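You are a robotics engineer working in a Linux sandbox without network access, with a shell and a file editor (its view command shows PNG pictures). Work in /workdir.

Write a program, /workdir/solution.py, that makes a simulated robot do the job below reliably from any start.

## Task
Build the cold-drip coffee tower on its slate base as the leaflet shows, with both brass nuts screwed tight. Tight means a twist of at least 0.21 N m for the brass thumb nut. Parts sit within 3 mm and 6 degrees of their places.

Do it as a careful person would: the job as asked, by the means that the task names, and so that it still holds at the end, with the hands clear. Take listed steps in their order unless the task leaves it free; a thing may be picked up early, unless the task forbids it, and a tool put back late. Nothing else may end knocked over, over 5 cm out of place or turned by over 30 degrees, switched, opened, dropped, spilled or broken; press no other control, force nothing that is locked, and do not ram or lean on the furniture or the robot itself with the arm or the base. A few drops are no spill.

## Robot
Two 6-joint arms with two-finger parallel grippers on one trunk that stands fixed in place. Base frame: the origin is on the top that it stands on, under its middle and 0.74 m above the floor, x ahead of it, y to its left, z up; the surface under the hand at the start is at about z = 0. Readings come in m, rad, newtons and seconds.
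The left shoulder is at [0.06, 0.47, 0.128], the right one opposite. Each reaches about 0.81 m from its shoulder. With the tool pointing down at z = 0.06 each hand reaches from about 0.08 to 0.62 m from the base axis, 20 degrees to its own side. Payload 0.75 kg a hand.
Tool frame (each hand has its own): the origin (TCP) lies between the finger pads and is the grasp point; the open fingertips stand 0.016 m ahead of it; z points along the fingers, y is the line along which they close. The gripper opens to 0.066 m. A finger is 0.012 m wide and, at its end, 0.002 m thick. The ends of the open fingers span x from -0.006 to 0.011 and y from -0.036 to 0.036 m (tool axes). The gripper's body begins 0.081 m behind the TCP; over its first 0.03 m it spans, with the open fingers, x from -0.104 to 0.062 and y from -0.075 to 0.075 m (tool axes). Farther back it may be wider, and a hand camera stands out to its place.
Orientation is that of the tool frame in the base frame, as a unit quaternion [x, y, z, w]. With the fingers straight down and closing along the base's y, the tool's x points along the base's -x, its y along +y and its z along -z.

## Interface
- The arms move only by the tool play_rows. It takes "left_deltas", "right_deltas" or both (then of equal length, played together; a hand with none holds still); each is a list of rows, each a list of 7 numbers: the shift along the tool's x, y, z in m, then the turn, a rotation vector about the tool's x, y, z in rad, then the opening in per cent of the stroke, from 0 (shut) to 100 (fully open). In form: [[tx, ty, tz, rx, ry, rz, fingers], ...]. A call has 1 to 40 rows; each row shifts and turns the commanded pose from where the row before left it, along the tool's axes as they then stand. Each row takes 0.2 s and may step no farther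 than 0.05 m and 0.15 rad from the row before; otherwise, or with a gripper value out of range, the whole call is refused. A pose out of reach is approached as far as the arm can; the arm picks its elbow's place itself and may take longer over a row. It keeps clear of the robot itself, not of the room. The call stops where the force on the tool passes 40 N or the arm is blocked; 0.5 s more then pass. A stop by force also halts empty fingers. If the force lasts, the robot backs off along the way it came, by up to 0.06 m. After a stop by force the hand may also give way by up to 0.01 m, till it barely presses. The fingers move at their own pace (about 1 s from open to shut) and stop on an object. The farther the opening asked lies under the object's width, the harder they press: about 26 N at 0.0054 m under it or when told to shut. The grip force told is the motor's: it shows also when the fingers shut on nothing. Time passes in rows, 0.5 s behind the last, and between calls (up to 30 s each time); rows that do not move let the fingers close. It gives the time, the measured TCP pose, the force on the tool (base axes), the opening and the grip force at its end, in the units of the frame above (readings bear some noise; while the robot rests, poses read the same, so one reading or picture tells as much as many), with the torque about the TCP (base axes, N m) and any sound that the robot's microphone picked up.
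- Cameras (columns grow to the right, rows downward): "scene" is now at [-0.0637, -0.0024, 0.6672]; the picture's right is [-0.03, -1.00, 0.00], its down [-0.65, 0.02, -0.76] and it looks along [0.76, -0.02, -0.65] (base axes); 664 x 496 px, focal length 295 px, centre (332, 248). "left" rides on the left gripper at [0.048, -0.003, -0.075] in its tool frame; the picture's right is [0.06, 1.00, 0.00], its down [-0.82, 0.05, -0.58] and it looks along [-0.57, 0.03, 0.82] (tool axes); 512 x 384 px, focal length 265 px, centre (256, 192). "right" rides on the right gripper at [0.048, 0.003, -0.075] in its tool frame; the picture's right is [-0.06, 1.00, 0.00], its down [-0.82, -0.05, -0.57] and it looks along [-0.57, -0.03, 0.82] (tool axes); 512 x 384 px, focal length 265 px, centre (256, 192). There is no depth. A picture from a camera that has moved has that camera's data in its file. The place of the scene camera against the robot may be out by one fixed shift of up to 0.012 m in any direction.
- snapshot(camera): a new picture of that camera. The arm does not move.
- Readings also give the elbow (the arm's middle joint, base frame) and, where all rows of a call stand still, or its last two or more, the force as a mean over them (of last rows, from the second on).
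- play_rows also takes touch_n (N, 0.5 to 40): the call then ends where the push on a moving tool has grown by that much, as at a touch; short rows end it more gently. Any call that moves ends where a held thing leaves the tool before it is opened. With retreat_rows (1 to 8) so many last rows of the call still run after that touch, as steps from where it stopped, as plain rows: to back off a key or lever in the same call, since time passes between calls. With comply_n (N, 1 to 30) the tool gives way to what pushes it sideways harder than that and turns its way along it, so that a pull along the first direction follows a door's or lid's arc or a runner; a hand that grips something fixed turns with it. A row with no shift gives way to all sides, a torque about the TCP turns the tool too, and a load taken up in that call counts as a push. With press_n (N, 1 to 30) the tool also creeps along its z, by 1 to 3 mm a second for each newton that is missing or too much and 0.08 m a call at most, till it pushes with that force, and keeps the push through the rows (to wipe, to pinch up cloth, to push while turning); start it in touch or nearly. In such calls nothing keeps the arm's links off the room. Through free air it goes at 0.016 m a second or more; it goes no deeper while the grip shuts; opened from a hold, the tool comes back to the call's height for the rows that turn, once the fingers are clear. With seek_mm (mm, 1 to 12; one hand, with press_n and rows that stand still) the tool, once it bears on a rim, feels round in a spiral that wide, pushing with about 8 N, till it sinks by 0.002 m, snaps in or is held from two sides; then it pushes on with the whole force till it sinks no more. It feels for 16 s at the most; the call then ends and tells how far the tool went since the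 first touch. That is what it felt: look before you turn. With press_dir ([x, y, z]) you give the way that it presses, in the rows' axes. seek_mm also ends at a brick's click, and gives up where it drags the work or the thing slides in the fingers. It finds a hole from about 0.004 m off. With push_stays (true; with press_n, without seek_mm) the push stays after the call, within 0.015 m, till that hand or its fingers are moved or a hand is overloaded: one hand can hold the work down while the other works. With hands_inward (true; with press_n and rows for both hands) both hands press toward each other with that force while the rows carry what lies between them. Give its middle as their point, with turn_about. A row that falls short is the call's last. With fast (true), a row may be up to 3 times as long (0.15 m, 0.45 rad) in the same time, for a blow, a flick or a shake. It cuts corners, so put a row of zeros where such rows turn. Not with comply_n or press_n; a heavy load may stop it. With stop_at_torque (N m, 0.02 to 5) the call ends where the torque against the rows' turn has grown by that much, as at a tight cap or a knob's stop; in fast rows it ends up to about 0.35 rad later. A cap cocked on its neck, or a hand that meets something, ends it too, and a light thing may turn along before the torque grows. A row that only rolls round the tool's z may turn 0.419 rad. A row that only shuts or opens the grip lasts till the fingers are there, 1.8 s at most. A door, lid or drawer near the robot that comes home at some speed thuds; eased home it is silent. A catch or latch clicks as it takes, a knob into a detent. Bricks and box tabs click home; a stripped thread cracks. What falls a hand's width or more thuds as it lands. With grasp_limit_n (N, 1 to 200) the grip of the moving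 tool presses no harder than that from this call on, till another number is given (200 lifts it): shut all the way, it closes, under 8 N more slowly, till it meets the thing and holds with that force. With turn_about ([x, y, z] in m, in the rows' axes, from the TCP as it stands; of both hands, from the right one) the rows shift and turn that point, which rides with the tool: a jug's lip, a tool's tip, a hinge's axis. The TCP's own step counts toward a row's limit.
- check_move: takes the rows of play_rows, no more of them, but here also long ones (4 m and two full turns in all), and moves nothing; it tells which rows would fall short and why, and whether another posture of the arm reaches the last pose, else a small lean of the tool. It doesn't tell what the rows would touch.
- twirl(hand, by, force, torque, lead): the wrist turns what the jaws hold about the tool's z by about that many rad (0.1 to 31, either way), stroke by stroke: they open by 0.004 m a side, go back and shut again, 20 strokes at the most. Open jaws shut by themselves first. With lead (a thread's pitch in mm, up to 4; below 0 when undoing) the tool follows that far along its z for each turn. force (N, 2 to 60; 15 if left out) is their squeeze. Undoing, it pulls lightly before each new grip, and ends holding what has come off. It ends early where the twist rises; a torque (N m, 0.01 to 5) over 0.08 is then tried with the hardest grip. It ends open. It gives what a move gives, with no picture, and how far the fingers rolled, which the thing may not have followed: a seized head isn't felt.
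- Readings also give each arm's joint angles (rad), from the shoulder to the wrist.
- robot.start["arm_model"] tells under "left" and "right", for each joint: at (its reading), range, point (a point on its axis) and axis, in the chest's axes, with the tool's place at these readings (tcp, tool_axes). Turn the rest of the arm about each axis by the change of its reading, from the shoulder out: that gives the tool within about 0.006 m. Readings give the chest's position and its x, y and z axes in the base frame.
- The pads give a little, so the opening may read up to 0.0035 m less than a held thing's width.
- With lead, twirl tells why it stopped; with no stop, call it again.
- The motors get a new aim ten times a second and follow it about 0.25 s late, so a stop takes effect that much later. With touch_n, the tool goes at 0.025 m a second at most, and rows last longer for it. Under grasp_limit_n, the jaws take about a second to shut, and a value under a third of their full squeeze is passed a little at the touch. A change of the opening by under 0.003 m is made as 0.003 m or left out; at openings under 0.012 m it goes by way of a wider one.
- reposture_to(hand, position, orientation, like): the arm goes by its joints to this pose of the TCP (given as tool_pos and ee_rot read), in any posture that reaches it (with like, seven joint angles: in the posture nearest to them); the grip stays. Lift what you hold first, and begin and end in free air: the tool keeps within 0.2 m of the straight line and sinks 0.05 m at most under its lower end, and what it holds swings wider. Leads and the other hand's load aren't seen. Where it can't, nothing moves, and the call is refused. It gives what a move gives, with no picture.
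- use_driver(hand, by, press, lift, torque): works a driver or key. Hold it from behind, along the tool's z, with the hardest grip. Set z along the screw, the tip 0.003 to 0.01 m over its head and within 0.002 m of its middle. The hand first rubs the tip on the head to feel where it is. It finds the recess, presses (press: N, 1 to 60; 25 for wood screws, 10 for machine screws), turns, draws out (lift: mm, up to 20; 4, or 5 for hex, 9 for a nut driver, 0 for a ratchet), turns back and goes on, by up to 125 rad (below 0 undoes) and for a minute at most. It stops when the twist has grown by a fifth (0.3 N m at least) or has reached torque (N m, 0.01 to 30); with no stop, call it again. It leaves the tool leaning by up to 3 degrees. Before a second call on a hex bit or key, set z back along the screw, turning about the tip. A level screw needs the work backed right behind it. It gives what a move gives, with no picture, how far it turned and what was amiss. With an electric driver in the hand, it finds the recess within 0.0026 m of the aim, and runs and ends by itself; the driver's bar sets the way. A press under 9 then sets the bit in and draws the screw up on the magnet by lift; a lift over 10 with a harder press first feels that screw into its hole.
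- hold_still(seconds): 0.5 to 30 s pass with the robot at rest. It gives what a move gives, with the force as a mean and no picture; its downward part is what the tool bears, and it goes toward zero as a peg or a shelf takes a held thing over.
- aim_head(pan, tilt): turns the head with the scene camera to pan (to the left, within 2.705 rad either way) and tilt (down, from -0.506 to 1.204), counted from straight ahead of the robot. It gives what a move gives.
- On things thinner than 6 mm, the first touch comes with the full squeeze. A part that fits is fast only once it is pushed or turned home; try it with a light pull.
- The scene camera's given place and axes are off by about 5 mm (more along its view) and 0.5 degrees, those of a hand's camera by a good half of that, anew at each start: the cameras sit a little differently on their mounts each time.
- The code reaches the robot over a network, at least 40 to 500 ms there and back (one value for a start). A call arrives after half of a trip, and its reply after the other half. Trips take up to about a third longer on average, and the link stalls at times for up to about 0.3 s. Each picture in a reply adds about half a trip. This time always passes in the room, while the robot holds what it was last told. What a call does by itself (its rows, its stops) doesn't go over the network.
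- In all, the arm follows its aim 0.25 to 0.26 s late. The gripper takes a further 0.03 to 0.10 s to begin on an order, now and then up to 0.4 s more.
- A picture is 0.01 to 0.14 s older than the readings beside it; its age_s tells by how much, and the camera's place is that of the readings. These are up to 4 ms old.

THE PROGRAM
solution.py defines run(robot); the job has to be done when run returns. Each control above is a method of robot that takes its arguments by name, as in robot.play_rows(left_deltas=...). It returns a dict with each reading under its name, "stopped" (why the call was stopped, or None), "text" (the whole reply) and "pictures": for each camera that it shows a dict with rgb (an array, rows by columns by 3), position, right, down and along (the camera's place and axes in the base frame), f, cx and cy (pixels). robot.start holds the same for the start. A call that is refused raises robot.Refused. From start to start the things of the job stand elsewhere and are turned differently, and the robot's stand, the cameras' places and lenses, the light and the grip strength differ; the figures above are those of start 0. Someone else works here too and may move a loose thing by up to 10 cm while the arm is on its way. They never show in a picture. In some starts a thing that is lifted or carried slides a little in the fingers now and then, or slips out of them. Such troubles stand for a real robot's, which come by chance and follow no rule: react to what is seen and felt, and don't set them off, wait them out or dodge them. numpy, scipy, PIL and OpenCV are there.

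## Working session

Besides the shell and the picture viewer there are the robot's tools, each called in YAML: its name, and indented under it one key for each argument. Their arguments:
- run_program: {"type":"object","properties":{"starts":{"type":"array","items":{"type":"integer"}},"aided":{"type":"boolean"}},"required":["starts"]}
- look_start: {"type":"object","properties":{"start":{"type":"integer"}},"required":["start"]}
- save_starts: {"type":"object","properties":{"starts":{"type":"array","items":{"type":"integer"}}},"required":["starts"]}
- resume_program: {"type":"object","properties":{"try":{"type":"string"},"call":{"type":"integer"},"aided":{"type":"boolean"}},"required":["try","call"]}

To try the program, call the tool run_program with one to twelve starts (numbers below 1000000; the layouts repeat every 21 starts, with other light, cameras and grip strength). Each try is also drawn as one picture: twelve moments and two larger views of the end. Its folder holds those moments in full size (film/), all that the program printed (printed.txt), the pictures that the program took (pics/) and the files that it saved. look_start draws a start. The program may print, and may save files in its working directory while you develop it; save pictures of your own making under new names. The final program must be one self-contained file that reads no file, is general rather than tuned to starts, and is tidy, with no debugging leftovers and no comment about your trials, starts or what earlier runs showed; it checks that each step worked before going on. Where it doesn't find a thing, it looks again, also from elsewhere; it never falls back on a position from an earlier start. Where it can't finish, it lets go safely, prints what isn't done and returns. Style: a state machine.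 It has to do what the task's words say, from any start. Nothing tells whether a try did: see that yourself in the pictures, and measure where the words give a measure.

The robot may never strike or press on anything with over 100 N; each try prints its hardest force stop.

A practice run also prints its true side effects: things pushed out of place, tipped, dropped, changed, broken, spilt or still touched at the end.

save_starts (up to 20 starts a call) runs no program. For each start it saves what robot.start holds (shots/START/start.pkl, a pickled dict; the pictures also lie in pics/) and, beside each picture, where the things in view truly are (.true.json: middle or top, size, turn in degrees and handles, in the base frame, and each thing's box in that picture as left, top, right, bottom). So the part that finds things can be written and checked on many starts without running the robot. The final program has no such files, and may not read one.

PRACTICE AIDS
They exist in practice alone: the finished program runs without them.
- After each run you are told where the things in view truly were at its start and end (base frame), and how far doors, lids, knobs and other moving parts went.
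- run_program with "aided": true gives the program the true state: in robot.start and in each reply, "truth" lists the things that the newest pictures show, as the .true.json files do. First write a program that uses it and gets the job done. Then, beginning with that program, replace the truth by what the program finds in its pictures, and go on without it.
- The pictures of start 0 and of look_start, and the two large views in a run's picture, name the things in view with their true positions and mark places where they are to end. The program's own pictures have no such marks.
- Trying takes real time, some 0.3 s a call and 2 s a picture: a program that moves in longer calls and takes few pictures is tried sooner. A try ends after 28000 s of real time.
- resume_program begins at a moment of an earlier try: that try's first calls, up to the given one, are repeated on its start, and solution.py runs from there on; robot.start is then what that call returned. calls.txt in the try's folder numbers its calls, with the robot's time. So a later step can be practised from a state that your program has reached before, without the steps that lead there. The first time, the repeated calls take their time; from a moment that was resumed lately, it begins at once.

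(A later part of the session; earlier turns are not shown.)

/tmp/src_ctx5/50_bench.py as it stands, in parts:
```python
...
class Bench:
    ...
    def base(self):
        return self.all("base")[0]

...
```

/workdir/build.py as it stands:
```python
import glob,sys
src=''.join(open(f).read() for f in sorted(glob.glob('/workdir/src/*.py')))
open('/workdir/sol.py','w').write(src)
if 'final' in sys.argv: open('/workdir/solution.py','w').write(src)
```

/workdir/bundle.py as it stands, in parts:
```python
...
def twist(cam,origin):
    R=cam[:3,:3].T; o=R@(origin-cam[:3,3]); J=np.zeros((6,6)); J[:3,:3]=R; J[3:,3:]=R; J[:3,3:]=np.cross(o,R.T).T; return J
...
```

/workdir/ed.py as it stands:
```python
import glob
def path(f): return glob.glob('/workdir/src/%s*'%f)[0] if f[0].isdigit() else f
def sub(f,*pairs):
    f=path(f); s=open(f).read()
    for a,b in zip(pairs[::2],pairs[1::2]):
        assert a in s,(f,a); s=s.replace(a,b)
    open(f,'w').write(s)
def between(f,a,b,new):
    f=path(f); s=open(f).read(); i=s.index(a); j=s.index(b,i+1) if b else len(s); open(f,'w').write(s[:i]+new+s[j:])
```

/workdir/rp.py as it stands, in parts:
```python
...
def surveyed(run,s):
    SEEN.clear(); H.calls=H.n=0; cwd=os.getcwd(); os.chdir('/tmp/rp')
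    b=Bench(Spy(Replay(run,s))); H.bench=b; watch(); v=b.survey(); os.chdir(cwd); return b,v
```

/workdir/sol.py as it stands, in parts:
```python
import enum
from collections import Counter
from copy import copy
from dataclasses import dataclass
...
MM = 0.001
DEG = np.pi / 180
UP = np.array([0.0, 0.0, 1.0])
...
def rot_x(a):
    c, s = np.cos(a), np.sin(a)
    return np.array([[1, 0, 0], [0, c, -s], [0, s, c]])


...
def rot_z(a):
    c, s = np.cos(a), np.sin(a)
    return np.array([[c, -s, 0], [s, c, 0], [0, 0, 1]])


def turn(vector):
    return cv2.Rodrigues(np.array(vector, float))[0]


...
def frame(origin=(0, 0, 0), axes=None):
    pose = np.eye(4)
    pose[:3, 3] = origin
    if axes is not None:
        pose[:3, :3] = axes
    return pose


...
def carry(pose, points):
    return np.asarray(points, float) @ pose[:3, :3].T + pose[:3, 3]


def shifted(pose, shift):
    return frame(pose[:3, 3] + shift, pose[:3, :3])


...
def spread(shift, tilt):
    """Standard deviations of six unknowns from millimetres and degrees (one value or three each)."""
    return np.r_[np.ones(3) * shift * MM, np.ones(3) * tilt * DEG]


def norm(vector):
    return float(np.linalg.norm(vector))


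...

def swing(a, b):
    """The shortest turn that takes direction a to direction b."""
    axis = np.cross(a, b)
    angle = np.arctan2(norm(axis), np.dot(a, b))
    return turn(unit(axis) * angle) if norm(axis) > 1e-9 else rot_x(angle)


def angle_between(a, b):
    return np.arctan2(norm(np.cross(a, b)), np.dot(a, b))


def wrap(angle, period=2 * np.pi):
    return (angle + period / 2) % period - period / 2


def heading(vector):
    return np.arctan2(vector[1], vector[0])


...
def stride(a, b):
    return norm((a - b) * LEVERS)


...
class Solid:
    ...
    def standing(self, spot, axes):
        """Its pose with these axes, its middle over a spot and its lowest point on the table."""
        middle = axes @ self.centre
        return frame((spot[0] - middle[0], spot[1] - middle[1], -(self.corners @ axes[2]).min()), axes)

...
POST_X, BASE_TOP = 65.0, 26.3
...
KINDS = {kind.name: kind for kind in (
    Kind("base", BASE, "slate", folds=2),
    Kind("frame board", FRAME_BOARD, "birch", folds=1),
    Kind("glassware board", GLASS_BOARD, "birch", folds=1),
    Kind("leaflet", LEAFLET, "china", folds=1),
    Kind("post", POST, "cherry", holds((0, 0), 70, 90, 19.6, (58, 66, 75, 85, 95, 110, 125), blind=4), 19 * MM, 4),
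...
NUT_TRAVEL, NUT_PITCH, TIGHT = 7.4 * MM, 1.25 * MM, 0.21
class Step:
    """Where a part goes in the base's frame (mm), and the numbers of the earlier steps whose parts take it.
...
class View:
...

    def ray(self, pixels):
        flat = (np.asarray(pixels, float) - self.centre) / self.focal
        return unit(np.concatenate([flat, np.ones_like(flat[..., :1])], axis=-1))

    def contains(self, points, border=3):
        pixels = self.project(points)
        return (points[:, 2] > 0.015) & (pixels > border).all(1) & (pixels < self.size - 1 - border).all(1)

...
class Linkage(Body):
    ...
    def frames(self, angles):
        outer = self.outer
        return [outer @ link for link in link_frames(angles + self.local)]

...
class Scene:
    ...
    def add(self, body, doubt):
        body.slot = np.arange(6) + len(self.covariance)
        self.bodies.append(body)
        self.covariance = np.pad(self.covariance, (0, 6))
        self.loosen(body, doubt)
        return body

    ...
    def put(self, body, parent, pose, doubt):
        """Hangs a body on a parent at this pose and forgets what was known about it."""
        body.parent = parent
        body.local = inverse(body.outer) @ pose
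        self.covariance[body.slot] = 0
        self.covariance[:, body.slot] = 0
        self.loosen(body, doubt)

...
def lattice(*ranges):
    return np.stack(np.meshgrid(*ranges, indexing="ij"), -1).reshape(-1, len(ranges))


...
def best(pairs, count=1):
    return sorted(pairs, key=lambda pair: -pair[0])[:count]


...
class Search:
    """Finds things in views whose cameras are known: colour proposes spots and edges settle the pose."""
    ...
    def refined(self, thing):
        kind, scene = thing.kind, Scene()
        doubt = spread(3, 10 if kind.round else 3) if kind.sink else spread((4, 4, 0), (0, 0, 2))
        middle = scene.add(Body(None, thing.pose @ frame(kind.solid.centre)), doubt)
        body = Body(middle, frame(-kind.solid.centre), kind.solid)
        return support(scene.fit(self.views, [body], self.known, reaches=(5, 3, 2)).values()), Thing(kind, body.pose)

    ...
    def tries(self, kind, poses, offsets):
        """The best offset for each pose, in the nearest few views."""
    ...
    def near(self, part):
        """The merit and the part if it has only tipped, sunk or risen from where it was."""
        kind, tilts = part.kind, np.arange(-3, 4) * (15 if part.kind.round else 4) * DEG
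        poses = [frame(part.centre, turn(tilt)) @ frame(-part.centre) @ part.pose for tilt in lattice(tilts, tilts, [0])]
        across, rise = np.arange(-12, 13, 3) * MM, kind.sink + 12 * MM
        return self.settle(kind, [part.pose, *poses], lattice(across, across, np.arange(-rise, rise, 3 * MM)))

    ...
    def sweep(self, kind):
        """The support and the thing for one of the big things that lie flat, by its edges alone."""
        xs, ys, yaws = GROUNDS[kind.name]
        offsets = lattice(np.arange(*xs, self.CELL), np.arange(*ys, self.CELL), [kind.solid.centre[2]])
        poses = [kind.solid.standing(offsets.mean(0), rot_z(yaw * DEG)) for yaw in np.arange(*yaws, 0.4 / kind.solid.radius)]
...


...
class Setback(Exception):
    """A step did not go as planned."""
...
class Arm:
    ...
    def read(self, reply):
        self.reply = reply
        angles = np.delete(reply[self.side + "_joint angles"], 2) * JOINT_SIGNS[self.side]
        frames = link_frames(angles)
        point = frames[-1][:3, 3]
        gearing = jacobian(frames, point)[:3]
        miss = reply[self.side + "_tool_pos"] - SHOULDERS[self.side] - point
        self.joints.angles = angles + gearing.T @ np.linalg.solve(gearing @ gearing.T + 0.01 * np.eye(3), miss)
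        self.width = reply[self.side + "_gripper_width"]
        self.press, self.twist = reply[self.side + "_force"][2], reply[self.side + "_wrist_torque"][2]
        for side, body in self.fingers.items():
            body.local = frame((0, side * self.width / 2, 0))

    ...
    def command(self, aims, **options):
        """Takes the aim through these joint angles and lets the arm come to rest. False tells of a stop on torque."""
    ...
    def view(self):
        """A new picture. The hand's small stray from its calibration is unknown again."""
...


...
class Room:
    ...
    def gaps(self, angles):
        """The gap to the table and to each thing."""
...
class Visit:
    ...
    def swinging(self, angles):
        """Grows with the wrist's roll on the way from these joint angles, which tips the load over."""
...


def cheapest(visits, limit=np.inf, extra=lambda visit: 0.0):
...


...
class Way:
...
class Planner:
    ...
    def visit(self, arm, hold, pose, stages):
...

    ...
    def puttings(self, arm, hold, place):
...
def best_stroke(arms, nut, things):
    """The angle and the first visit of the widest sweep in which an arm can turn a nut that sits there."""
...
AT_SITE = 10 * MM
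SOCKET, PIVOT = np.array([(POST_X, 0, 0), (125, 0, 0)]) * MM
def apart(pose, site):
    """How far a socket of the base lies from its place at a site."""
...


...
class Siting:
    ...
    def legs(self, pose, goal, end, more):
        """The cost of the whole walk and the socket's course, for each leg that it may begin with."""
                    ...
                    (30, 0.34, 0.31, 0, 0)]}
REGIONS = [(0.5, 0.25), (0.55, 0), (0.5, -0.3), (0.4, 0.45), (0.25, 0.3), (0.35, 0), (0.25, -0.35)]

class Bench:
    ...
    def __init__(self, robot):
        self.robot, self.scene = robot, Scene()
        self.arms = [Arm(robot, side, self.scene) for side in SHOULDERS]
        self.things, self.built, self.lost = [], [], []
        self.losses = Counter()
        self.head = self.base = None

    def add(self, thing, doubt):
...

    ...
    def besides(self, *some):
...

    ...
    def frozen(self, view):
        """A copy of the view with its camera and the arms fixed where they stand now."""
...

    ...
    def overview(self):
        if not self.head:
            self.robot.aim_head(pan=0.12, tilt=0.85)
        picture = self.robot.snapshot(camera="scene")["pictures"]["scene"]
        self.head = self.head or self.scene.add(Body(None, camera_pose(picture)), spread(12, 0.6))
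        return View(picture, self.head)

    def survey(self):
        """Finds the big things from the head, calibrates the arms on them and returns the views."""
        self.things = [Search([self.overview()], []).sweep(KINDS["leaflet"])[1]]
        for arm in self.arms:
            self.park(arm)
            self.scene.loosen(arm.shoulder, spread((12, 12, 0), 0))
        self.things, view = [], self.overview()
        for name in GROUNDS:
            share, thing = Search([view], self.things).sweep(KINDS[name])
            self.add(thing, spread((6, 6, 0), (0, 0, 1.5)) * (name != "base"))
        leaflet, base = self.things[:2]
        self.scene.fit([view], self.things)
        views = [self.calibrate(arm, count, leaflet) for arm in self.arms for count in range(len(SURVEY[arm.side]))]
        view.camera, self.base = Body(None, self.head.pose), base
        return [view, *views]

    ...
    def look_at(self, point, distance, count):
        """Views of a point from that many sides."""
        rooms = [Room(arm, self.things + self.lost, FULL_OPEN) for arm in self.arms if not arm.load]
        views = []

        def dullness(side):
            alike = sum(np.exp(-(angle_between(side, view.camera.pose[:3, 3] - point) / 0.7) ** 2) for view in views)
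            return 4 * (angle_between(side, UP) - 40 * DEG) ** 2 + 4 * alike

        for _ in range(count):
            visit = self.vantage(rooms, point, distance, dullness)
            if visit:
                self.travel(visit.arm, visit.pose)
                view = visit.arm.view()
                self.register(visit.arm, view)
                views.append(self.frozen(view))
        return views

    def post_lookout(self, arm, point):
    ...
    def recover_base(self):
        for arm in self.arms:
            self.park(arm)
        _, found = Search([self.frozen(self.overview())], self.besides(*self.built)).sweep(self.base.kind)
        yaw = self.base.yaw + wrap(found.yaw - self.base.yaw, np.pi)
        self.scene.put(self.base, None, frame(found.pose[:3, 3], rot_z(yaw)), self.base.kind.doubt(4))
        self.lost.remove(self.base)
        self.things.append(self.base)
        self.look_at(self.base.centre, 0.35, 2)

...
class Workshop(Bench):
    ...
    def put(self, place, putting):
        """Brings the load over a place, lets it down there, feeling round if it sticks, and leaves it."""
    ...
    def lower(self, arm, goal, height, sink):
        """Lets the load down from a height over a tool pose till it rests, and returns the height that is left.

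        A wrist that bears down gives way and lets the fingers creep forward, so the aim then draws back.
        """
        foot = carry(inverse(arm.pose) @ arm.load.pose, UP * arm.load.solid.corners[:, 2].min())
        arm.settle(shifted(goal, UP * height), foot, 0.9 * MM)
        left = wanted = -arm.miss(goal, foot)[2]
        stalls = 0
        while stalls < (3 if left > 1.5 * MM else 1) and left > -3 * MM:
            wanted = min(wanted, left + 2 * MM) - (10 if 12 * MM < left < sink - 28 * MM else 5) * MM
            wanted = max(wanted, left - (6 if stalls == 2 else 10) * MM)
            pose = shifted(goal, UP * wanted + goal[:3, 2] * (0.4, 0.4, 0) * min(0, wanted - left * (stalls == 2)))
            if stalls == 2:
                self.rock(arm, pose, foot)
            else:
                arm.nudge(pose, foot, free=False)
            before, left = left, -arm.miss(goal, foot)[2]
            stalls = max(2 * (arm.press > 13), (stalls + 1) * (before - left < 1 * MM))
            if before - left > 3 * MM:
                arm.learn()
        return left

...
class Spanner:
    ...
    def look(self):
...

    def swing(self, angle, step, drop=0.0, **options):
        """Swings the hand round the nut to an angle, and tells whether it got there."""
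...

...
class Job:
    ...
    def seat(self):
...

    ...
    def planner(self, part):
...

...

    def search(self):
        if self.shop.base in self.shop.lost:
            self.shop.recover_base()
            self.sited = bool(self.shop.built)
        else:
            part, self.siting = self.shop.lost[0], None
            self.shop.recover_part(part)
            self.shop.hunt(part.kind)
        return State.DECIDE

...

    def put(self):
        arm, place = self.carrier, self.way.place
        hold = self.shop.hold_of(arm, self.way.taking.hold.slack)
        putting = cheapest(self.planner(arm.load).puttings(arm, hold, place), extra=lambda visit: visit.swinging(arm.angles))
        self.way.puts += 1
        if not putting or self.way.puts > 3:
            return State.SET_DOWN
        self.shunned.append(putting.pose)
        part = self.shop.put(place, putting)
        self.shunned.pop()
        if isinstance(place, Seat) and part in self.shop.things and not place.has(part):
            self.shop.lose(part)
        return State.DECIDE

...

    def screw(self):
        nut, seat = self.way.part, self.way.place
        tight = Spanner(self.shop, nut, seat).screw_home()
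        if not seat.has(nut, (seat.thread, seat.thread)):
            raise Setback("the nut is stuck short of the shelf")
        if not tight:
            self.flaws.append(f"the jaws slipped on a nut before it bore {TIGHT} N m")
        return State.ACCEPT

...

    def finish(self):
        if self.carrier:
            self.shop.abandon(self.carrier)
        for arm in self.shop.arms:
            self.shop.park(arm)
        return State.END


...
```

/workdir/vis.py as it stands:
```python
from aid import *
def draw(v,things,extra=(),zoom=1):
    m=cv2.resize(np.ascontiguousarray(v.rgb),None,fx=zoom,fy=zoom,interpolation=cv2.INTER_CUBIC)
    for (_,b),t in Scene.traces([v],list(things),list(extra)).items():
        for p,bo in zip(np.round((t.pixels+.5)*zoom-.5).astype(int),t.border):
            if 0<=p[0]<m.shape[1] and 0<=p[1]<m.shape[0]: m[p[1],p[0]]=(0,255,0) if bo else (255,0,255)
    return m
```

```bash
cd /workdir && cat mock.py && cat full.py && cat harness.py
```

```text
# logic dry run with mocked perception: python3 mock.py "[layouts]" [verbose]
import sys,time,traceback
import sol
from aid import *
np.set_printoptions(precision=2,suppress=True,linewidth=200)
V='v' in sys.argv
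class Dry:
    class Refused(Exception): pass
    def __init__(s,st):
        s.start=st; s.r={k:v for k,v in st.items() if k!='pictures'}; s.r['text']=''; s.rows=s.calls=0; s.turned=0
        s.q={h:np.delete(s.r[h+'_joint angles'],2)*JOINT_SIGNS[h] for h in SHOULDERS}
    def play_rows(s,**k):
        s.calls+=1
        for i,h in enumerate(SHOULDERS):
            arm=s.job.shop.arms[i]
            for row in k.get(h+'_deltas',[]):
                assert norm(row[:3])<=.05 and norm(row[3:6])<=.15 and 0<=row[6]<=100; s.rows+=1
                s.q[h]=joint_angles(link_frames(s.q[h])[-1]@frame(row[:3],turn(row[3:6]))); s.r[h+'_gripper_width']=max(row[6]*.00066,getattr(arm,'w',0)*(row[6]==0))
                if 'stop_at_torque' in k: s.turned+=norm(row[3:6])
            s.r[h+'_force']=[0,0,10]; s.r[h+'_wrist_torque']=[0,0,.17+.28*(s.turned>37 and 'stop_at_torque' in k)]
            s.r[h+'_joint angles']=np.insert(s.q[h]*JOINT_SIGNS[h],2,0); s.r[h+'_tool_pos']=link_frames(s.q[h])[-1][:3,3]+SHOULDERS[h]
        return {**s.r,'pictures':{},'stopped':'torque' if s.turned>38 and 'stop_at_torque' in k else None}
class T: support=.8; length=500
def out(*a): print(*a,end='\n' if V else ' ',flush=True)
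def mock(s):
    def survey(b):
        b.things=[b.scene.add(Thing(KINDS[n],p),spread(1,1)) for n,p in pickle.load(open(f'worlds/{s}.pkl','rb'))]; b.base=b.things[1]
        for a in b.arms: b.park(a)
        if 'site' not in sys.argv: b.base.local=pickle.load(open('worlds/site%d.pkl'%s,'rb')); b.robot.job.sited=True
    Bench.survey=survey
Bench.spot=Bench.audit=lambda *a:None
Bench.fit=lambda b,view,bodies,**k:{x:T for x in bodies}
Arm.view=lambda a:None
Arm.lead=lambda s,a,c:np.random.randn(6)*.001
Workshop.slipped=lambda s,arm,v:arm.load.pose
def shut(arm,thing,hold): arm.w=hold.width-.0008; arm.grip(0)
Workshop.shut=staticmethod(shut)
def lower(arm,goal,height,sink): arm.glide(goal,3*MM); return 0
Workshop.lower=staticmethod(lower)
def tow(pose,pts):
    pts=np.array(pts)*(1,1,0); end=np.sign(carry(inverse(pose),pts[0])[0]); axle=carry(pose,-end*PIVOT); c=[]
    for p in pts: c.append(frame(p,rot_z(heading(end*(p-axle))))@frame(-end*SOCKET)); axle=carry(c[-1],-end*PIVOT)
    return c
def recover_base(b):
    for a in b.arms: b.park(a)
    b.base.local=nudged(tow(b.base.pose,b.course)[-1],np.random.randn(6)*spread((3,3,0),(0,0,1.5))); b.lost.remove(b.base); b.things.append(b.base); out('leg')
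Bench.recover_base=recover_base
def wrap_(cls,name,after=None,before=None):
    f=getattr(cls,name)
    def g(s,*a,**k):
        if before: before(s,*a,**k)
        r=f(s,*a,**k)
        if after: after(s,r,*a,**k)
        return r
    setattr(cls,name,g)
def bt(j):
    w=j.way; out('%s%s:%s%.1f'%(w.part.kind.name[:3],'' if isinstance(w.place,Seat) else '>REST',w.taking.arm.side[0],w.cost),*([desc(w.taking),w.place.centre] if V else []))
wrap_(Job,'take',before=bt); wrap_(Workshop,'drag',before=lambda s,v,c:setattr(s,'course',c))
if 'look' in sys.argv: wrap_(Bench,'post_lookout',lambda s,r,a,p:out('[%s]'%(r and '%.1f %.1f %d'%(unit(r.camera.pose[:3,3]-p)@a.pose[:3,1],unit(r.camera.pose[:3,3]-p)[2],1e3*s.room(r).gaps(r.angles).min()))))
if V: wrap_(Workshop,'put',before=lambda s,p,v:out('     put',desc(v)))
wrap_(Spanner,'screw_home',before=lambda s:setattr(s.shop.robot,'turned',0))
_bs=sol.best_stroke
def bs(*a):
    r=_bs(*a)
    if a[0][0].robot.job.sited: out('(%s%d)'%(r[1] and r[1].arm.side[0],r[0]/DEG))
    return r
sol.best_stroke=bs
sol.print=lambda m:'in place.' in m or out('<'+m[:70]+'>')
if __name__=='__main__':
  for s in eval(sys.argv[1]):
    mock(s); rb=Dry(pickle.load(open(f'shots/{s}/start.pkl','rb'))); rb.job=j=Job(rb); t=time.time(); out(s)
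    try: j.run()
    except Exception: traceback.print_exc()
    print('base',j.shop.base.pose[:2,3],round(j.shop.base.yaw/DEG),'sim %ds cpu %ds'%(rb.rows*.2+rb.calls*.8,time.time()-t),flush=True)
import sys; sys.path.insert(0,'/workdir')
from harness import *
@guarded
def run(robot):
    hooks(7); j=Job(robot); H.bench=j.shop; watch(); j.run()
# development harness: logs calls, fits and truth
import sys,os,time,traceback,gzip
import sol
from aid import *
np.set_printoptions(precision=1,suppress=True,linewidth=200)
class H: end=time.time()+8500; f=None; n=0; truth=[]; tag=''; calls=0; t=0; bench=None; last=None
def log(*a):
    if H.f is None: H.f=open('log.txt','w')
    print('%4d'%H.calls,*a,file=H.f,flush=True)
class Spy:
    def __init__(s,rb): s.rb=rb; s.start=rb.start; s.Refused=rb.Refused; s.rec=[]; H.truth=rb.start.get('truth') or []
    def __getattr__(s,name):
        def call(**k):
            if time.time()>H.end: raise Abort
            r=getattr(s.rb,name)(**k); H.calls+=1; H.t=r.get('time_s',H.t)
            if r.get('truth') and r.get('pictures'): H.truth=r['truth']; watch()
            if r.get('pictures'): H.n+=1
            s.rec.append((name,k,{**r,'pictures':{c:{**p,'rgb':None} for c,p in (r.get('pictures') or {}).items()}}))
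            ex=[l for l in r['text'].split('\n') if not l.startswith(('left_','right_','time','chest','head','left joints','right joints','truth','taken','stops so'))]
            if ex and name!='snapshot': log('  !',name,ex)
            return r
        return call
    def save(s): pickle.dump((s.start,s.rec),open('rec.pkl','wb'))
def things(): 
    t=H.truth; return t['things'] if isinstance(t,dict) else t
SEEN=[]
def watch():
    used=[]
    for t in sorted([t for t in things() if kind_name(t['name']) and 'centre' in t],key=lambda t:min([norm(np.subtract(t['centre'],o['centre'])) for o in SEEN if o['name']==t['name']],default=9)):
        same=[o for o in SEEN if o['name']==t['name']]; c=[o for o in same if not any(o is u for u in used)]
        o=min(c,key=lambda o:norm(np.subtract(t['centre'],o['centre'])),default=None); d=norm(np.subtract(t['centre'],o['centre'])) if o else 9
        if d>.015 and len(same)<1+(kind_name(t['name']) in('nut','post')): o=dict(t); o['c0']=t['centre'],t.get('tilt'); SEEN.append(o); d=0
        if o is None: continue
        used.append(o); o.update(t)
        held=H.bench and any(a.load and a.load.kind.name==kind_name(t['name']) for a in H.bench.arms)
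        if norm(np.subtract(t['centre'],o['c0'][0]))>.004 or abs(t.get('tilt',0)-(o['c0'][1] or 0))>6:
            if not held: log('  TRUTH MOVED',t['name'],o['c0'],'->',t['centre'],t.get('tilt'))
            o['c0']=t['centre'],t.get('tilt')
def gauge():
    b=H.bench; T=[]
    for n in ('frame board','glassware board'):
        T+=[(np.array(o['centre'][:2]),t.pose[:2,3]) for o in SEEN if kind_name(o['name'])==n for t in b.things if t.kind.name==n]
    if len(T)<2: return np.eye(4)
    a=heading(T[1][0]-T[0][0])-heading(T[1][1]-T[0][1]); R=rot_z(a); return frame(np.r_[(T[0][0]+T[1][0])/2,0]-R@np.r_[(T[0][1]+T[1][1])/2,0],R)
def truth_of(b):
    c=[t for t in SEEN if kind_name(t['name'])==b.kind.name]
    return min(c,key=lambda t:norm(t['centre']-b.centre)) if c else None
def say(b):
    t=truth_of(b); tilt=angle_between(b.pose[:3,2],UP)/DEG
    return '%s tilt %.1f'%(b.kind.name,tilt)+(' err %s ttilt %s'%((carry(gauge(),b.centre)-t['centre'])*1e3,t['tilt']) if t else ' at %s'%(b.centre*1e3))
def overlay(view,traces):
    if not hasattr(view,'m'): view.m=np.ascontiguousarray((255*(view.rgb/255.)**.7).astype(np.uint8)); view.n=H.n; cv2.putText(view.m,'%d %s'%(H.n,H.tag),(3,14),0,0.5,(255,255,0),1)
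    for t in traces:
        for p,b in zip(np.round(t.pixels).astype(int),t.border):
            if 0<=p[0]<view.m.shape[1] and 0<=p[1]<view.m.shape[0]: view.m[p[1],p[0]]=(0,255,0) if b else (255,0,255)
    os.makedirs('o',exist_ok=True); cv2.imwrite('o/%03d.jpg'%view.n,view.m[...,::-1],[1,95,cv2.IMWRITE_JPEG_SAMPLING_FACTOR,0x111111])
def wrap_(cls,name,after=None,before=None):
    f=getattr(cls,name)
    def g(s,*a,**k):
        if before: before(s,*a,**k)
        r=f(s,*a,**k)
        if after: after(s,r,*a,**k)
        return r
    setattr(cls,name,g)
def after_fit(s,r,view,bodies,**k):
    arm=next((a for a in s.arms if a.load),s.arms[0])
    overlay(view,r.values()); main=[b for b in bodies if hasattr(b,'kind') and (len(bodies)<3 or b.kind.name=='base') and r[b].length>20]
    ln=sum(t.length for t in r.values())
    log('fit',H.n,'sup %.2f len %d'%(sum(t.length*t.support for t in r.values())/(ln+1e-9),ln),*['| %.2f %s'%(r[b].support,say(b)) for b in main], *(['grasp'+' SIDE'*(view.camera is not arm.camera),step_between(frame(PAD),arm.grasp.local)/spread(1,1)] if bodies==[arm.load] else []))
wrap_(Bench,'fit',after_fit)
wrap_(Arm,'grip',lambda s,r,o,**k:log('grip %.1f -> %.1f force %.1f'%(o*1e3,s.width*1e3,s.reply[s.side+'_finger_force'])))
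def an(s,r,pose,tip,free=True): log('   nudge' if free else '   LOWER','miss',s.miss(pose,tip)/spread(1,1),'z %.1f'%(carry(s.pose,tip)[2]*1e3),'F',np.array(s.reply[s.side+'_force']),'lead',(s.aim-s.angles)*1e3)
wrap_(Arm,'nudge',an)
wrap_(Arm,'shove',lambda s,r,*a:log('   shove tip',carry(s.pose,TIP)*1e3,'F',np.array(s.reply[s.side+'_force']),'lead',(s.aim-s.angles)[:3]*1e3))
def guarded(f):
    def run(robot):
        spy=Spy(robot)
        try: f(spy)
        except Abort: print('aborted')
        except Exception: log(traceback.format_exc()); print(traceback.format_exc()[-300:])
        finally: spy.save()
    return run
# ---- state pickles for resume_program
def _ids(robot):
    d={'robot':robot,'GRIPPER':GRIPPER,**{'F%d'%k:v for k,v in FINGERS.items()}}
    for n,k in KINDS.items(): d['K'+n]=k; d['S'+n]=k.solid
    return d
def dump(o,name):
    ids={id(v):k for k,v in _ids(o.robot).items()}
    class P(pickle.Pickler):
        def persistent_id(s,o): return ids.get(id(o))
    os.makedirs('st',exist_ok=True); P(gzip.open('st/%s.pkl'%name,'wb',1)).dump((o,H.calls,H.n,SEEN))
def load(robot,path):
    ids=_ids(robot)
    class U(pickle.Unpickler):
        def persistent_load(s,k): return ids[k]
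    o,H.calls,H.n,SEEN[:]=U(gzip.open(path,'rb')).load(); H.bench=getattr(o,'shop',o)
    return o
Visit.__getstate__=lambda s:{k:v for k,v in s.__dict__.items() if k!='stages'}
Planner.__getstate__=lambda s:{**s.__dict__,'known_takings':{}}
Place.__getstate__=lambda s:{**s.__dict__,'puttings':{}}
class Abort(Exception): pass
def hooks(limit=8,until=99):
    H.setbacks=0
    def pr(m):
        log('PRINT',m)
        if 'in place.' not in m: print('%d'%H.calls,m[:100]); H.setbacks+=1
        if H.setbacks>limit: raise Abort
    sol.print=pr
    wrap_(Arm,'view',lambda s,r:dump(H.bench,'v%d'%H.n))
    for st in State:
        if st.name not in('END','DECIDE','ACCEPT'):
            def bf(j,n=st.name):
                k=len(j.shop.built); H.tag='%s %s'%(n,STEPS[k].kind.name if k<14 else ''); log('=====',H.tag,'pic',H.n,'t %d cpu %d'%(H.t,time.process_time())); dump(j,'j%d'%H.calls)
                if k>=until: raise Abort
                if n=='TAKE': log('WAY',say(j.way.part),j.way.taking.arm.side,'%.1f'%j.way.cost,desc(j.way.taking),type(j.way.place).__name__)
                if n=='HAUL': log('LEG',j.leg[0].arm.side,j.leg[1][0][:2]*1e3,j.leg[1][-1][:2]*1e3,'base',j.shop.base.pose[:2,3]*1e3,round(j.shop.base.yaw/DEG))
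            wrap_(Job,st.name.lower(),before=bf)
    wrap_(Job,'accept',before=lambda j:log('ACCEPT',say(j.way.part),'miss',(j.way.part.centre-j.seat.centre)*1e3,'true miss',rel(j.way.part,STEPS[len(j.shop.built)])))
    wrap_(Workshop,'put',before=lambda s,p,v:log('PUTTING',desc(v)))
    wrap_(Bench,'post_lookout',lambda s,r,a,p:log('LOOKOUT',r and (unit(r.camera.pose[:3,3]-p)@a.pose[:3,1]).round(2),r and unit(r.camera.pose[:3,3]-p)[2].round(2)))
    wrap_(Search,'parts',lambda s,r,k,t:[log('found %.2f'%m,say(x),len(s.views)) for m,x in r])
    wrap_(Search,'examine',lambda s,r,k,c,y,t:len(s.views)<3 and log('examined %.2f'%r[0],say(r[1])))
    wrap_(Search,'near',lambda s,r,p:log('near %.2f'%r[0],say(r[1])))
    wrap_(Search,'sweep',lambda s,r,k:log('sweep',k.name,'%.2f'%r[0]))
    A=[]
    wrap_(Search,'judged',lambda s,r,t:len(s.views)==1 and A.append('%s %.2f'%(t.kind.name,r[0])))
    f=Bench.audit
    def audit(s,v,p):
        A.clear()
        try: f(s,v,p)
        finally: log('audit',H.n,*A)
    Bench.audit=audit
    f2=Workshop.rock
    def rock(arm,pose,foot): f2(arm,pose,foot); log('   ROCK','miss',arm.miss(pose,foot)/spread(1,1),'z %.1f'%(carry(arm.pose,foot)[2]*1e3),'F',np.array(arm.reply[arm.side+'_force']))
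    Workshop.rock=staticmethod(rock)
    wrap_(Bench,'lose',before=lambda s,t:log('LOSE',say(t)))
    wrap_(Arm,'trace',lambda s,r,p,**k:k and log('   stroke',len(p),r,'Tz %.2f w %.1f'%(s.twist,s.width*1e3),'F',np.array(s.reply[s.side+'_force']),'z %.1f'%(s.pose[2,3]*1e3)))
def rel(p,step):
    t,b=truth_of(p),truth_of(H.bench.base)
    if not t or not b: return None
    y=b['yaw']*DEG; y+=np.pi*(np.cos(y-H.bench.base.yaw)<0)
    return (t['centre']-carry(frame(np.r_[b['centre'][:2],0],rot_z(y))@step.home,p.solid.centre))*1e3
def resumed(robot,*runs):
    "the Job pickled at the moment that this try was resumed from"
    import glob
    key=lambda r:np.r_[r['left_tool_pos'],r['right_tool_pos']]; c=[]
    for run in runs:
        for d in glob.glob('/workdir/runs/%03d_*'%run):
            st,rec=pickle.load(open(d+'/rec.pkl','rb')); ns=sorted(int(f[1:-4]) for f in os.listdir(d+'/st') if f[0]=='j')
            c+=[(norm(key([r for r in [st]+[x[2] for x in rec[:n-ns[0]]] if 'left_tool_pos' in r][-1])-key(robot.start)),d+'/st/j%d.pkl'%n) for n in ns[1:]]
    d,p=min(c); j=load(robot,p); log('RESUMED',p,d); dump(j,'j%d'%H.calls)
    return j
```

```bash
cd /workdir && grep -h "sweep" runs/03[1-5]_*/log.txt | awk '{n=$3; if($4=="board"){v=$5}else{v=$4}; print n,v}' | sort -k1,1 -k2,2n | awk '{a[$1]=a[$1]" "$2} END{for(k in a)print k":"a[k]}' | cut -c1-300; awk 'length>120{print FILENAME": "FNR": "length": "$0}' src/*.py
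```

```text
glassware: 0.59 0.59 0.59 0.59 0.60 0.62 0.63 0.63 0.64 0.64 0.64 0.64 0.66 0.66 0.67 0.67 0.67 0.67 0.67 0.68 0.68 0.68 0.68 0.69 0.69 0.70 0.71
base: 0.76 0.77 0.78 0.78 0.79 0.79 0.80 0.80 0.80 0.80 0.80 0.80 0.81 0.81 0.81 0.81 0.81 0.81 0.82 0.82 0.82 0.82 0.82 0.82 0.83 0.83 0.83 0.83 0.83 0.83 0.83 0.83 0.83 0.84 0.84 0.84 0.84 0.84 0.84 0.84 0.84 0.84 0.84 0.84 0.84 0.84 0.84 0.85 0.85 0.85 0.85 0.85 0.85 0.85 0.85 0.85 0.85 0.85 0.86
leaflet: 0.49 0.50 0.51 0.52 0.52 0.53 0.54 0.55 0.55 0.55 0.57 0.57 0.58 0.59 0.60 0.61 0.62 0.62 0.63 0.63 0.63 0.63 0.63 0.64 0.64 0.65 0.65 0.66 0.66 0.66 0.67 0.67 0.69 0.70 0.71 0.71 0.71 0.71 0.72 0.72 0.75 0.75 0.76 0.76 0.76 0.77 0.77 0.79 0.81 0.81 0.82 0.82 0.82 0.84
frame: 0.66 0.66 0.70 0.71 0.72 0.72 0.73 0.73 0.73 0.74 0.74 0.74 0.75 0.75 0.76 0.77 0.77 0.77 0.77 0.77 0.79 0.79 0.79 0.80 0.80 0.81 0.82
src/27_kinds.py: 122: 126:          Step("nut", -POST_X, 216.6, 1), Step("dripper", 0, 189, 8), Step("globe", 0, 221, 11), Step("stopper", 0, 281.8, 12)]
src/38_finding.py: 171: 121:         poses = [frame(part.centre, turn(tilt)) @ frame(-part.centre) @ part.pose for tilt in lattice(tilts, tilts, [0])]
src/38_finding.py: 197: 125:         poses = [kind.solid.standing(offsets.mean(0), rot_z(yaw * DEG)) for yaw in np.arange(*yaws, 0.4 / kind.solid.radius)]
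src/38_finding.py: 198: 121:         return best([self.refined(thing) for _, thing in best(self.tries(kind, poses, offsets - offsets.mean(0)), 4)])[0]
src/40_arm.py: 154: 122:             self.command(list(np.linspace(self.aim, self.angles, 2 + int(stride(self.aim, self.angles) / (20 * MM)))[1:]))
src/45_planning.py: 41: 124:         points = np.vstack([carry(frames[5], self.points), carry(frames[1], np.linspace((0, 0, 0.17), (0.01, 0, 0.275), 4)),
src/45_planning.py: 50: 125:         return 3 * np.exp(-gaps / (3 * MM)).sum() + 0.3 * np.exp(-gaps / (10 * MM)).sum() if gaps.min() > -2 * MM else np.inf
src/45_planning.py: 53: 126:         """Joint readings from here to the goal, if there is a way: up by the shoulder as little as will do, over and down."""
src/45_planning.py: 134: 127:         stray = sum((part.pose @ local - ideal)[:3, 3] / len(self.takers) for part, local in self.takers) * np.array([1, 1, 0])
src/45_planning.py: 141: 128:         askew = 0 if self.kind.round else wrap(heading(part.pose[:, 0]) - heading(self.pose[:, 0]), 2 * np.pi / self.kind.folds)
src/45_planning.py: 214: 124:         """The best way to bring the part, as it lies there, to a place; one without a taking if none is under the limit."""
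src/45_planning.py: 225: 125:                     way = Way(hold.cost + taking.cost + putting.cost + putting.swinging(taking.path[0]), part, taking, place)
src/45_planning.py: 243: 121:         """The best way to set the part down so that it can be brought to its place from there, with the cost of both."""
src/47_siting.py: 9: 126:     return min(max(norm(carry(pose, end * SOCKET) - carry(site, flip * end * SOCKET)) for end in (1, -1)) for flip in (1, -1))
src/47_siting.py: 60: 123:                 cost += 6 / (0.12 + best_stroke(self.arms, part.pose[:3, 3] + UP * NUT_TRAVEL / 2, self.others + built)[0])
src/47_siting.py: 73: 121:                 rests = self.legs(stages[-1], goal, -end, more - 1) if more and apart(stages[-1], goal) > AT_SITE else []
src/47_siting.py: 89: 123:                  for cost, course in self.legs(pose, site @ turned_by, end, 2) if cost < 22 and worth - 0.4 * cost > least]
src/50_bench.py: 171: 124:         """The visit in one of these rooms that sees a point best. Dullness rates the direction from there to the camera."""
src/50_bench.py: 201: 121:         """Brings the other hand to where it sees this one's load from the side, and returns its arm if it gets there."""
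src/60_skills.py: 195: 122:         """Takes the fingertips along a course. Where the waist is too weak, they work in and out, and the base creeps."""
src/60_skills.py: 240: 121:         depth = np.clip((self.seat.centre - self.nut.centre)[2] + NUT_PITCH * angle / (2 * np.pi), -MM, self.seat.thread)
src/70_machine.py: 7: 121:     """Each state is a method that returns the next state. A setback leads to RECOVER, too many of them to the finish."""
src/70_machine.py: 129: 125:         putting = cheapest(self.planner(arm.load).puttings(arm, hold, place), extra=lambda visit: visit.swinging(arm.angles))
```

```bash
cd /workdir && rm -rf /tmp/src_ctx10 && cp -r src /tmp/src_ctx10 && cat > /tmp/e1.py <<'EOF'
import sys; sys.path.insert(0,'/workdir')
from ed import *
sub('10','import enum\nfrom collections import Counter\n','''"""Builds the cold-drip coffee tower on its slate base, in the leaflet's order.

Models of the parts are fitted to the edges in the pictures; the same fits calibrate the arms and their cameras.
The base is first drawn to where the arms can reach the tower's top. Each part is then taken, looked at in the hand,
let down into its seat by feel and checked there, and each nut is turned till it bears the full twist.
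The state machine that does so is the class Job at the end of this file.
"""
import enum
from collections import Counter, deque
''')
sub('27','''         Step("nut", -POST_X, 216.6, 1), Step("dripper", 0, 189, 8), Step("globe", 0, 221, 11), Step("stopper", 0, 281.8, 12)]''',
'''         Step("nut", -POST_X, 216.6, 1), Step("dripper", 0, 189, 8), Step("globe", 0, 221, 11),
         Step("stopper", 0, 281.8, 12)]''')
sub('38','''        poses = [frame(part.centre, turn(tilt)) @ frame(-part.centre) @ part.pose for tilt in lattice(tilts, tilts, [0])]''',
'''        poses = [frame(part.centre, turn(tilt)) @ frame(-part.centre) @ part.pose
                 for tilt in lattice(tilts, tilts, [0])]''',
'''        poses = [kind.solid.standing(offsets.mean(0), rot_z(yaw * DEG)) for yaw in np.arange(*yaws, 0.4 / kind.solid.radius)]
        return best([self.refined(thing) for _, thing in best(self.tries(kind, poses, offsets - offsets.mean(0)), 4)])[0]''',
'''        middle = offsets.mean(0)
        poses = [kind.solid.standing(middle, rot_z(yaw * DEG)) for yaw in np.arange(*yaws, 0.4 / kind.solid.radius)]
        return best([self.refined(thing) for _, thing in best(self.tries(kind, poses, offsets - middle), 4)])[0]''')
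sub('40','''            self.command(list(np.linspace(self.aim, self.angles, 2 + int(stride(self.aim, self.angles) / (20 * MM)))[1:]))''',
'''            count = 2 + int(stride(self.aim, self.angles) / (20 * MM))
            self.command(list(np.linspace(self.aim, self.angles, count)[1:]))''')
sub('45','''        points = np.vstack([carry(frames[5], self.points), carry(frames[1], np.linspace((0, 0, 0.17), (0.01, 0, 0.275), 4)),
                            np.linspace(frames[2][:3, 3], frames[3][:3, 3], 12)])''',
'''        upper_arm = carry(frames[1], np.linspace((0, 0, 0.17), (0.01, 0, 0.275), 4))
        forearm = np.linspace(frames[2][:3, 3], frames[3][:3, 3], 12)
        points = np.vstack([carry(frames[5], self.points), upper_arm, forearm])''',
'''        return 3 * np.exp(-gaps / (3 * MM)).sum() + 0.3 * np.exp(-gaps / (10 * MM)).sum() if gaps.min() > -2 * MM else np.inf''',
'''        if gaps.min() <= -2 * MM:
            return np.inf
        return 3 * np.exp(-gaps / (3 * MM)).sum() + 0.3 * np.exp(-gaps / (10 * MM)).sum()''',
'''"""Joint readings from here to the goal, if there is a way: up by the shoulder as little as will do, over and down."""''',
'''"""Joint readings from here to the goal, or None: up by the shoulder as little as will do, over and down."""''',
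'''        stray = sum((part.pose @ local - ideal)[:3, 3] / len(self.takers) for part, local in self.takers) * np.array([1, 1, 0])
''','''        strays = [(part.pose @ local - ideal)[:3, 3] * (1, 1, 0) for part, local in self.takers]
        stray = np.mean(strays, axis=0) if strays else np.zeros(3)
''',
'''        askew = 0 if self.kind.round else wrap(heading(part.pose[:, 0]) - heading(self.pose[:, 0]), 2 * np.pi / self.kind.folds)
''','''        turned_by = heading(part.pose[:, 0]) - heading(self.pose[:, 0])
        askew = 0 if self.kind.round else wrap(turned_by, 2 * np.pi / self.kind.folds)
''',
'''"""The best way to bring the part, as it lies there, to a place; one without a taking if none is under the limit."""''',
'''"""The best way to bring the part, as it lies, to a place; one without a taking if none is under the limit."""''',
'''                    way = Way(hold.cost + taking.cost + putting.cost + putting.swinging(taking.path[0]), part, taking, place)''',
'''                    cost = hold.cost + taking.cost + putting.cost + putting.swinging(taking.path[0])
                    way = Way(cost, part, taking, place)''',
'''"""The best way to set the part down so that it can be brought to its place from there, with the cost of both."""''',
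'''"""The best way to set the part down where it can be brought to its place from, with the cost of both."""''')
sub('47','''    return min(max(norm(carry(pose, end * SOCKET) - carry(site, flip * end * SOCKET)) for end in (1, -1)) for flip in (1, -1))''',
'''    return min(max(norm(carry(pose, end * SOCKET) - carry(site, flip * end * SOCKET)) for end in (1, -1))
               for flip in (1, -1))''',
'''                cost += 6 / (0.12 + best_stroke(self.arms, part.pose[:3, 3] + UP * NUT_TRAVEL / 2, self.others + built)[0])''',
'''                span, _ = best_stroke(self.arms, part.pose[:3, 3] + UP * NUT_TRAVEL / 2, self.others + built)
                cost += 6 / (0.12 + span)''',
'''                rests = self.legs(stages[-1], goal, -end, more - 1) if more and apart(stages[-1], goal) > AT_SITE else []
                yield cost + min([1.5 * (apart(stages[-1], goal) / AT_SITE) ** 2] + [rest for rest, _ in rests]), course''',
'''                short = apart(stages[-1], goal) / AT_SITE
                rests = self.legs(stages[-1], goal, -end, more - 1) if more and short > 1 else []
                yield cost + min([1.5 * short ** 2] + [rest for rest, _ in rests]), course''',
'''                 for cost, course in self.legs(pose, site @ turned_by, end, 2) if cost < 22 and worth - 0.4 * cost > least]''',
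'''                 for cost, course in self.legs(pose, site @ turned_by, end, 2)
                 if cost < 22 and worth - 0.4 * cost > least]''')
sub('50','''"""The visit in one of these rooms that sees a point best. Dullness rates the direction from there to the camera."""''',
'''"""The visit in one of these rooms that sees a point best. Dullness rates the side that it is seen from."""''',
'''"""Brings the other hand to where it sees this one's load from the side, and returns its arm if it gets there."""''',
'''"""Brings the other arm to where its camera sees this one's load from the side, and returns it, or None."""''',
'''REGIONS = [''','''GAZES = [(0.12, 0.85), (-0.1, 0.75), (0.25, 0.95)]
REGIONS = [''',
'''        self.losses = Counter()
''','''        self.losses, self.gazes = Counter(), deque(GAZES)
''',
'''            self.robot.aim_head(pan=0.12, tilt=0.85)
''','''            pan, tilt = self.gazes[0]
            self.robot.aim_head(pan=pan, tilt=tilt)
''',
'''    def survey(self):
''','''    def locate(self, kind, view, known):
        """One of the big things in the head's view. If it does not show, the head is turned for the next look."""
        share, thing = Search([view], known).sweep(kind)
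        if share < Search.FAINT:
            self.head = None
            self.gazes.rotate(-1)
            raise Setback(f"the {kind.name} is not in sight")
        return thing

    def survey(self):
''',
'''        self.things = [Search([self.overview()], []).sweep(KINDS["leaflet"])[1]]''','''        self.things = [self.locate(KINDS["leaflet"], self.overview(), [])]''',
'''            share, thing = Search([view], self.things).sweep(KINDS[name])
            self.add(thing, spread((6, 6, 0), (0, 0, 1.5)) * (name != "base"))''',
'''            self.add(self.locate(KINDS[name], view, self.things), spread((6, 6, 0), (0, 0, 1.5)) * (name != "base"))''',
'''        _, found = Search([self.frozen(self.overview())], self.besides(*self.built)).sweep(self.base.kind)''',
'''        found = self.locate(self.base.kind, self.frozen(self.overview()), self.besides(*self.built))''')
sub('60','''"""Takes the fingertips along a course. Where the waist is too weak, they work in and out, and the base creeps."""''',
'''"""Takes the fingertips along a course. Where the waist is too weak, they work in and out to edge it on."""''',
'''        depth = np.clip((self.seat.centre - self.nut.centre)[2] + NUT_PITCH * angle / (2 * np.pi), -MM, self.seat.thread)
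        self.shop.scene.put(self.nut, self.shop.base, shifted(self.seat.pose, -UP * depth), spread((0.2, 0.2, 0.5), 0))''',
'''        depth = (self.seat.centre - self.nut.centre)[2] + NUT_PITCH * angle / (2 * np.pi)
        pose = shifted(self.seat.pose, -UP * np.clip(depth, -MM, self.seat.thread))
        self.shop.scene.put(self.nut, self.shop.base, pose, spread((0.2, 0.2, 0.5), 0))''',
'''            wanted = max(wanted, left - (6 if stalls == 2 else 10) * MM)
            pose = shifted(goal, UP * wanted + goal[:3, 2] * (0.4, 0.4, 0) * min(0, wanted - left * (stalls == 2)))
            if stalls == 2:
''','''            stuck = stalls == 2
            wanted = max(wanted, left - (6 if stuck else 10) * MM)
            pressed = max(0, (left if stuck else 0) - wanted)
            pose = shifted(goal, UP * wanted - goal[:3, 2] * (0.4, 0.4, 0) * pressed)
            if stuck:
''')
sub('70','''"""Each state is a method that returns the next state. A setback leads to RECOVER, too many of them to the finish."""''',
'''"""Each state is a method that returns the next state. A setback leads to RECOVER, too many of them to FINISH."""''',
'''        putting = cheapest(self.planner(arm.load).puttings(arm, hold, place), extra=lambda visit: visit.swinging(arm.angles))''',
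'''        puttings = self.planner(arm.load).puttings(arm, hold, place)
        putting = cheapest(puttings, extra=lambda visit: visit.swinging(arm.angles))''',
'''    def survey(self):
''','''    def survey(self):
        """Finds all things and calibrates the arms."""
''',
'''    def search(self):
''','''    def search(self):
        """Finds a thing again that is no longer where it was."""
''',
'''    def put(self):
''','''    def put(self):
        """Brings the load to its place, as it now lies in the hand, and checks that it sits there."""
''',
'''    def screw(self):
''','''    def screw(self):
        """Screws the nut home, and checks that it has come down on the shelf and is tight."""
''',
'''    def finish(self):
''','''    def finish(self):
        """Leaves the hands empty and clear of the tower."""
''')
EOF
python3 /tmp/e1.py && python3 build.py && awk 'length>120{print FNR": "length": "$0}' sol.py; cat > /tmp/unused.py <<'EOF'
import ast,re,collections
s=open('/workdir/sol.py').read(); t=ast.parse(s); words=collections.Counter(re.findall(r'\w+',s))
for n in ast.walk(t):
    if isinstance(n,(ast.FunctionDef,ast.ClassDef)) and words[n.name]<2: print('def',n.name)
    if isinstance(n,ast.alias) and words[n.asname or n.name]<2: print('imp',n.name)
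    if isinstance(n,ast.FunctionDef):
        st={x.id for x in ast.walk(n) if isinstance(x,ast.Name) and isinstance(x.ctx,ast.Store)}|{a.arg for a in n.args.args}
        ld={x.id for x in ast.walk(n) if isinstance(x,ast.Name) and isinstance(x.ctx,ast.Load)}
        if st-ld-{'_'}: print('local',n.name,st-ld-{'_'})
st={x.attr for x in ast.walk(t) if isinstance(x,ast.Attribute) and isinstance(x.ctx,ast.Store)}; ld={x.attr for x in ast.walk(t) if isinstance(x,ast.Attribute) and isinstance(x.ctx,ast.Load)}
print('attr',st-ld)
names={x.id for x in ast.walk(t) if isinstance(x,ast.Name) and isinstance(x.ctx,ast.Load)}
print('glob',{x.id for n in t.body if isinstance(n,ast.Assign) for x in ast.walk(n) if isinstance(x,ast.Name)}-names)
print('meth',{f.name for c in t.body if isinstance(c,ast.ClassDef) for f in c.body if isinstance(f,ast.FunctionDef)}-ld)
print('func',{f.name for f in t.body if isinstance(f,(ast.FunctionDef,ast.ClassDef))}-names)
EOF
python3 /tmp/unused.py
```

```text
def ray
def decide
def plan
def set_down
def screw
def accept
def recover
def finish
attr {'twist'}
glob set()
meth {'recover', 'decide', 'screw', 'finish', 'plan', 'ray', 'site', 'search', 'set_down', 'accept', 'haul'}
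func {'swing'}
```

```bash
cd /workdir && grep -n "swing(\|\.ray(\|\.twist\b" *.py | grep -v "^sol.py\|^solution.py" | cut -c1-110 | head -20; cat > /tmp/e2.py <<'EOF'
import sys; sys.path.insert(0,'/workdir')
from ed import *
between('10','def swing(a, b):','def angle_between','')
between('30','    def ray(self','    def contains','')
sub('40','''        self.press, self.twist = reply[self.side + "_force"][2], reply[self.side + "_wrist_torque"][2]''','''        self.press = reply[self.side + "_force"][2]''')
sub('50','''"""Views of a point from that many sides."""''','''"""Views of a point from that many sides, or the head's view if no hand gets near."""''',
'''                views.append(self.frozen(view))
        return views
''','''                views.append(self.frozen(view))
        return views or [self.frozen(self.overview())]
''')
sub('/workdir/harness.py','s.twist,',"s.reply[s.side+'_wrist_torque'][2],")
EOF
python3 /tmp/e2.py; python3 build.py; python3 /tmp/unused.py | tail -4; export OMP_NUM_THREADS=1; (python3 mock.py "[0,7,12]" & python3 mock.py "[3]" site; wait); python3 - <<'EOF'
from rp import *
b,v=surveyed(35,32); print(len(v),[t.kind.name for t in b.things])
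EOF
```

```text
drag1.py:23:        log('CHUNK',k,'step',(step/spread(1,1))[[0,1,5]],'left',(step_between(base.pose,course[-1]
drag2.py:20:    def tell(tag): log(tag,'tip',tip()*1e3,'F',np.array(arm.reply[arm.side+'_force']),'Tz %.2f w %
e1_.py:19:''','''        self.width, self.twist = reply[self.side + "_gripper_width"], reply[self.side + "_wri
harness.py:138:    wrap_(Arm,'trace',lambda s,r,p,**k:k and log('   stroke',len(p),r,'Tz %.2f w %.1f'%(s.twist
attr set()
glob set()
meth {'haul', 'screw', 'accept', 'decide', 'plan', 'set_down', 'finish', 'recover', 'search', 'site'}
func {'rot_x'}
0 3 pos:r5.2 pos:r4.9 car:l4.5 fun:l6.3 wid:r3.6 bea:l5.2 sie:l3.5 spr:l2.9 nar:r3.4 nut:l2.4 (l90) nut:l2.1 (r138) dri:l2.5 glo:l1.8 sto:l2.4 <The tower is built.> base [0.43 0.  ] 15 sim 1488s cpu 23s
7 pos:r4.4 pos:r4.5 car:l4.2 fun:r6.9 wid:r3.4 bea:l4.8 sie:l3.0 spr:l2.7 nar:r3.2 leg nut:l3.2 (l84) pos:r5.9 pos:r6.8 car:l4.5 fun:l5.3 wid:r5.7 bea:l5.2 sie:l2.4 spr:l2.9 nar:r5.3 nut>REST:l6.6 nut:l3.8 (l66) nut:l2.2 nut:l5.9 (r138) (r132) dri:l2.6 glo:l1.7 dri:l2.7 glo:l5.6 sto:l2.8 <The tower is built.> base [ 0.43 -0.  ] 9 sim 1587s cpu 37s
12 pos:r7.5 pos:r7.5 sto:l3.0 <The tower is built.> base [ 0.45 -0.01] 8 sim 1606s cpu 61s
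car:l4.4 fun:l5.5 wid:r3.6 bea:l3.3 sie:l2.3 spr:l4.9 nar:r3.8 nut:l2.9 (l140) nut:l3.5 (r102) dri>REST:l7.4 dri:l4.6 glo:l1.7 sto:l2.3 <The tower is built.> base [0.44 0.05] 88 sim 1559s cpu 38s
11 ['leaflet', 'base', 'frame board', 'glassware board']
```

```bash
cd /workdir && python3 - <<'EOF'
from ed import *
between('10','def rot_x(a):','def rot_y','')
EOF
grep -n "rot_x" aid.py harness.py rp.py vis.py mock.py | head; python3 build.py final; python3 /tmp/unused.py | tail -1; wc solution.py; grep -n "print(\|open(\|pickle\|import " solution.py; mkdir -p /tmp/iso && cp solution.py /tmp/iso/ && cd /tmp/iso && python3 -c "
import time; t=time.time(); import solution; print(time.time()-t)"; df -h /workdir | tail -1; env | grep -i thread; grep -n "THREADS\|setNumThreads" /workdir/aid.py /workdir/harness.py /workdir/sol.py
```

```text
aid.py:13:        if t['tilt']>45: R=R@rot_x(-np.pi/2)
func set()
  2443  14171 117961 solution.py
8:import enum
9:from collections import Counter, deque
10:from copy import copy
11:from dataclasses import dataclass
12:from functools import cache, cached_property
13:from itertools import islice, product, takewhile
15:import cv2
16:import numpy as np
17:from scipy.spatial import ConvexHull
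18:from scipy.spatial.distance import cdist
19:from scipy.spatial.transform import Rotation
979:    def footprint(self, kind, yaw):
993:        filters = [self.footprint(kind, yaw) for yaw in yaws]
2275:                print(f"{state.name}: {setback}")
2279:        print("Not done: " + "; ".join(undone) if undone else "The tower is built.")
2425:        print(f"The {self.way.part.kind.name} is in place.")
0.39556431770324707
/dev/vda        252G  5.5G   76G   7% /
```

```bash
cd /workdir && sed -i 's/R@rot_x(-np.pi\/2)/R@turn((-np.pi\/2,0,0))/' aid.py
```

```text
(no output)
```

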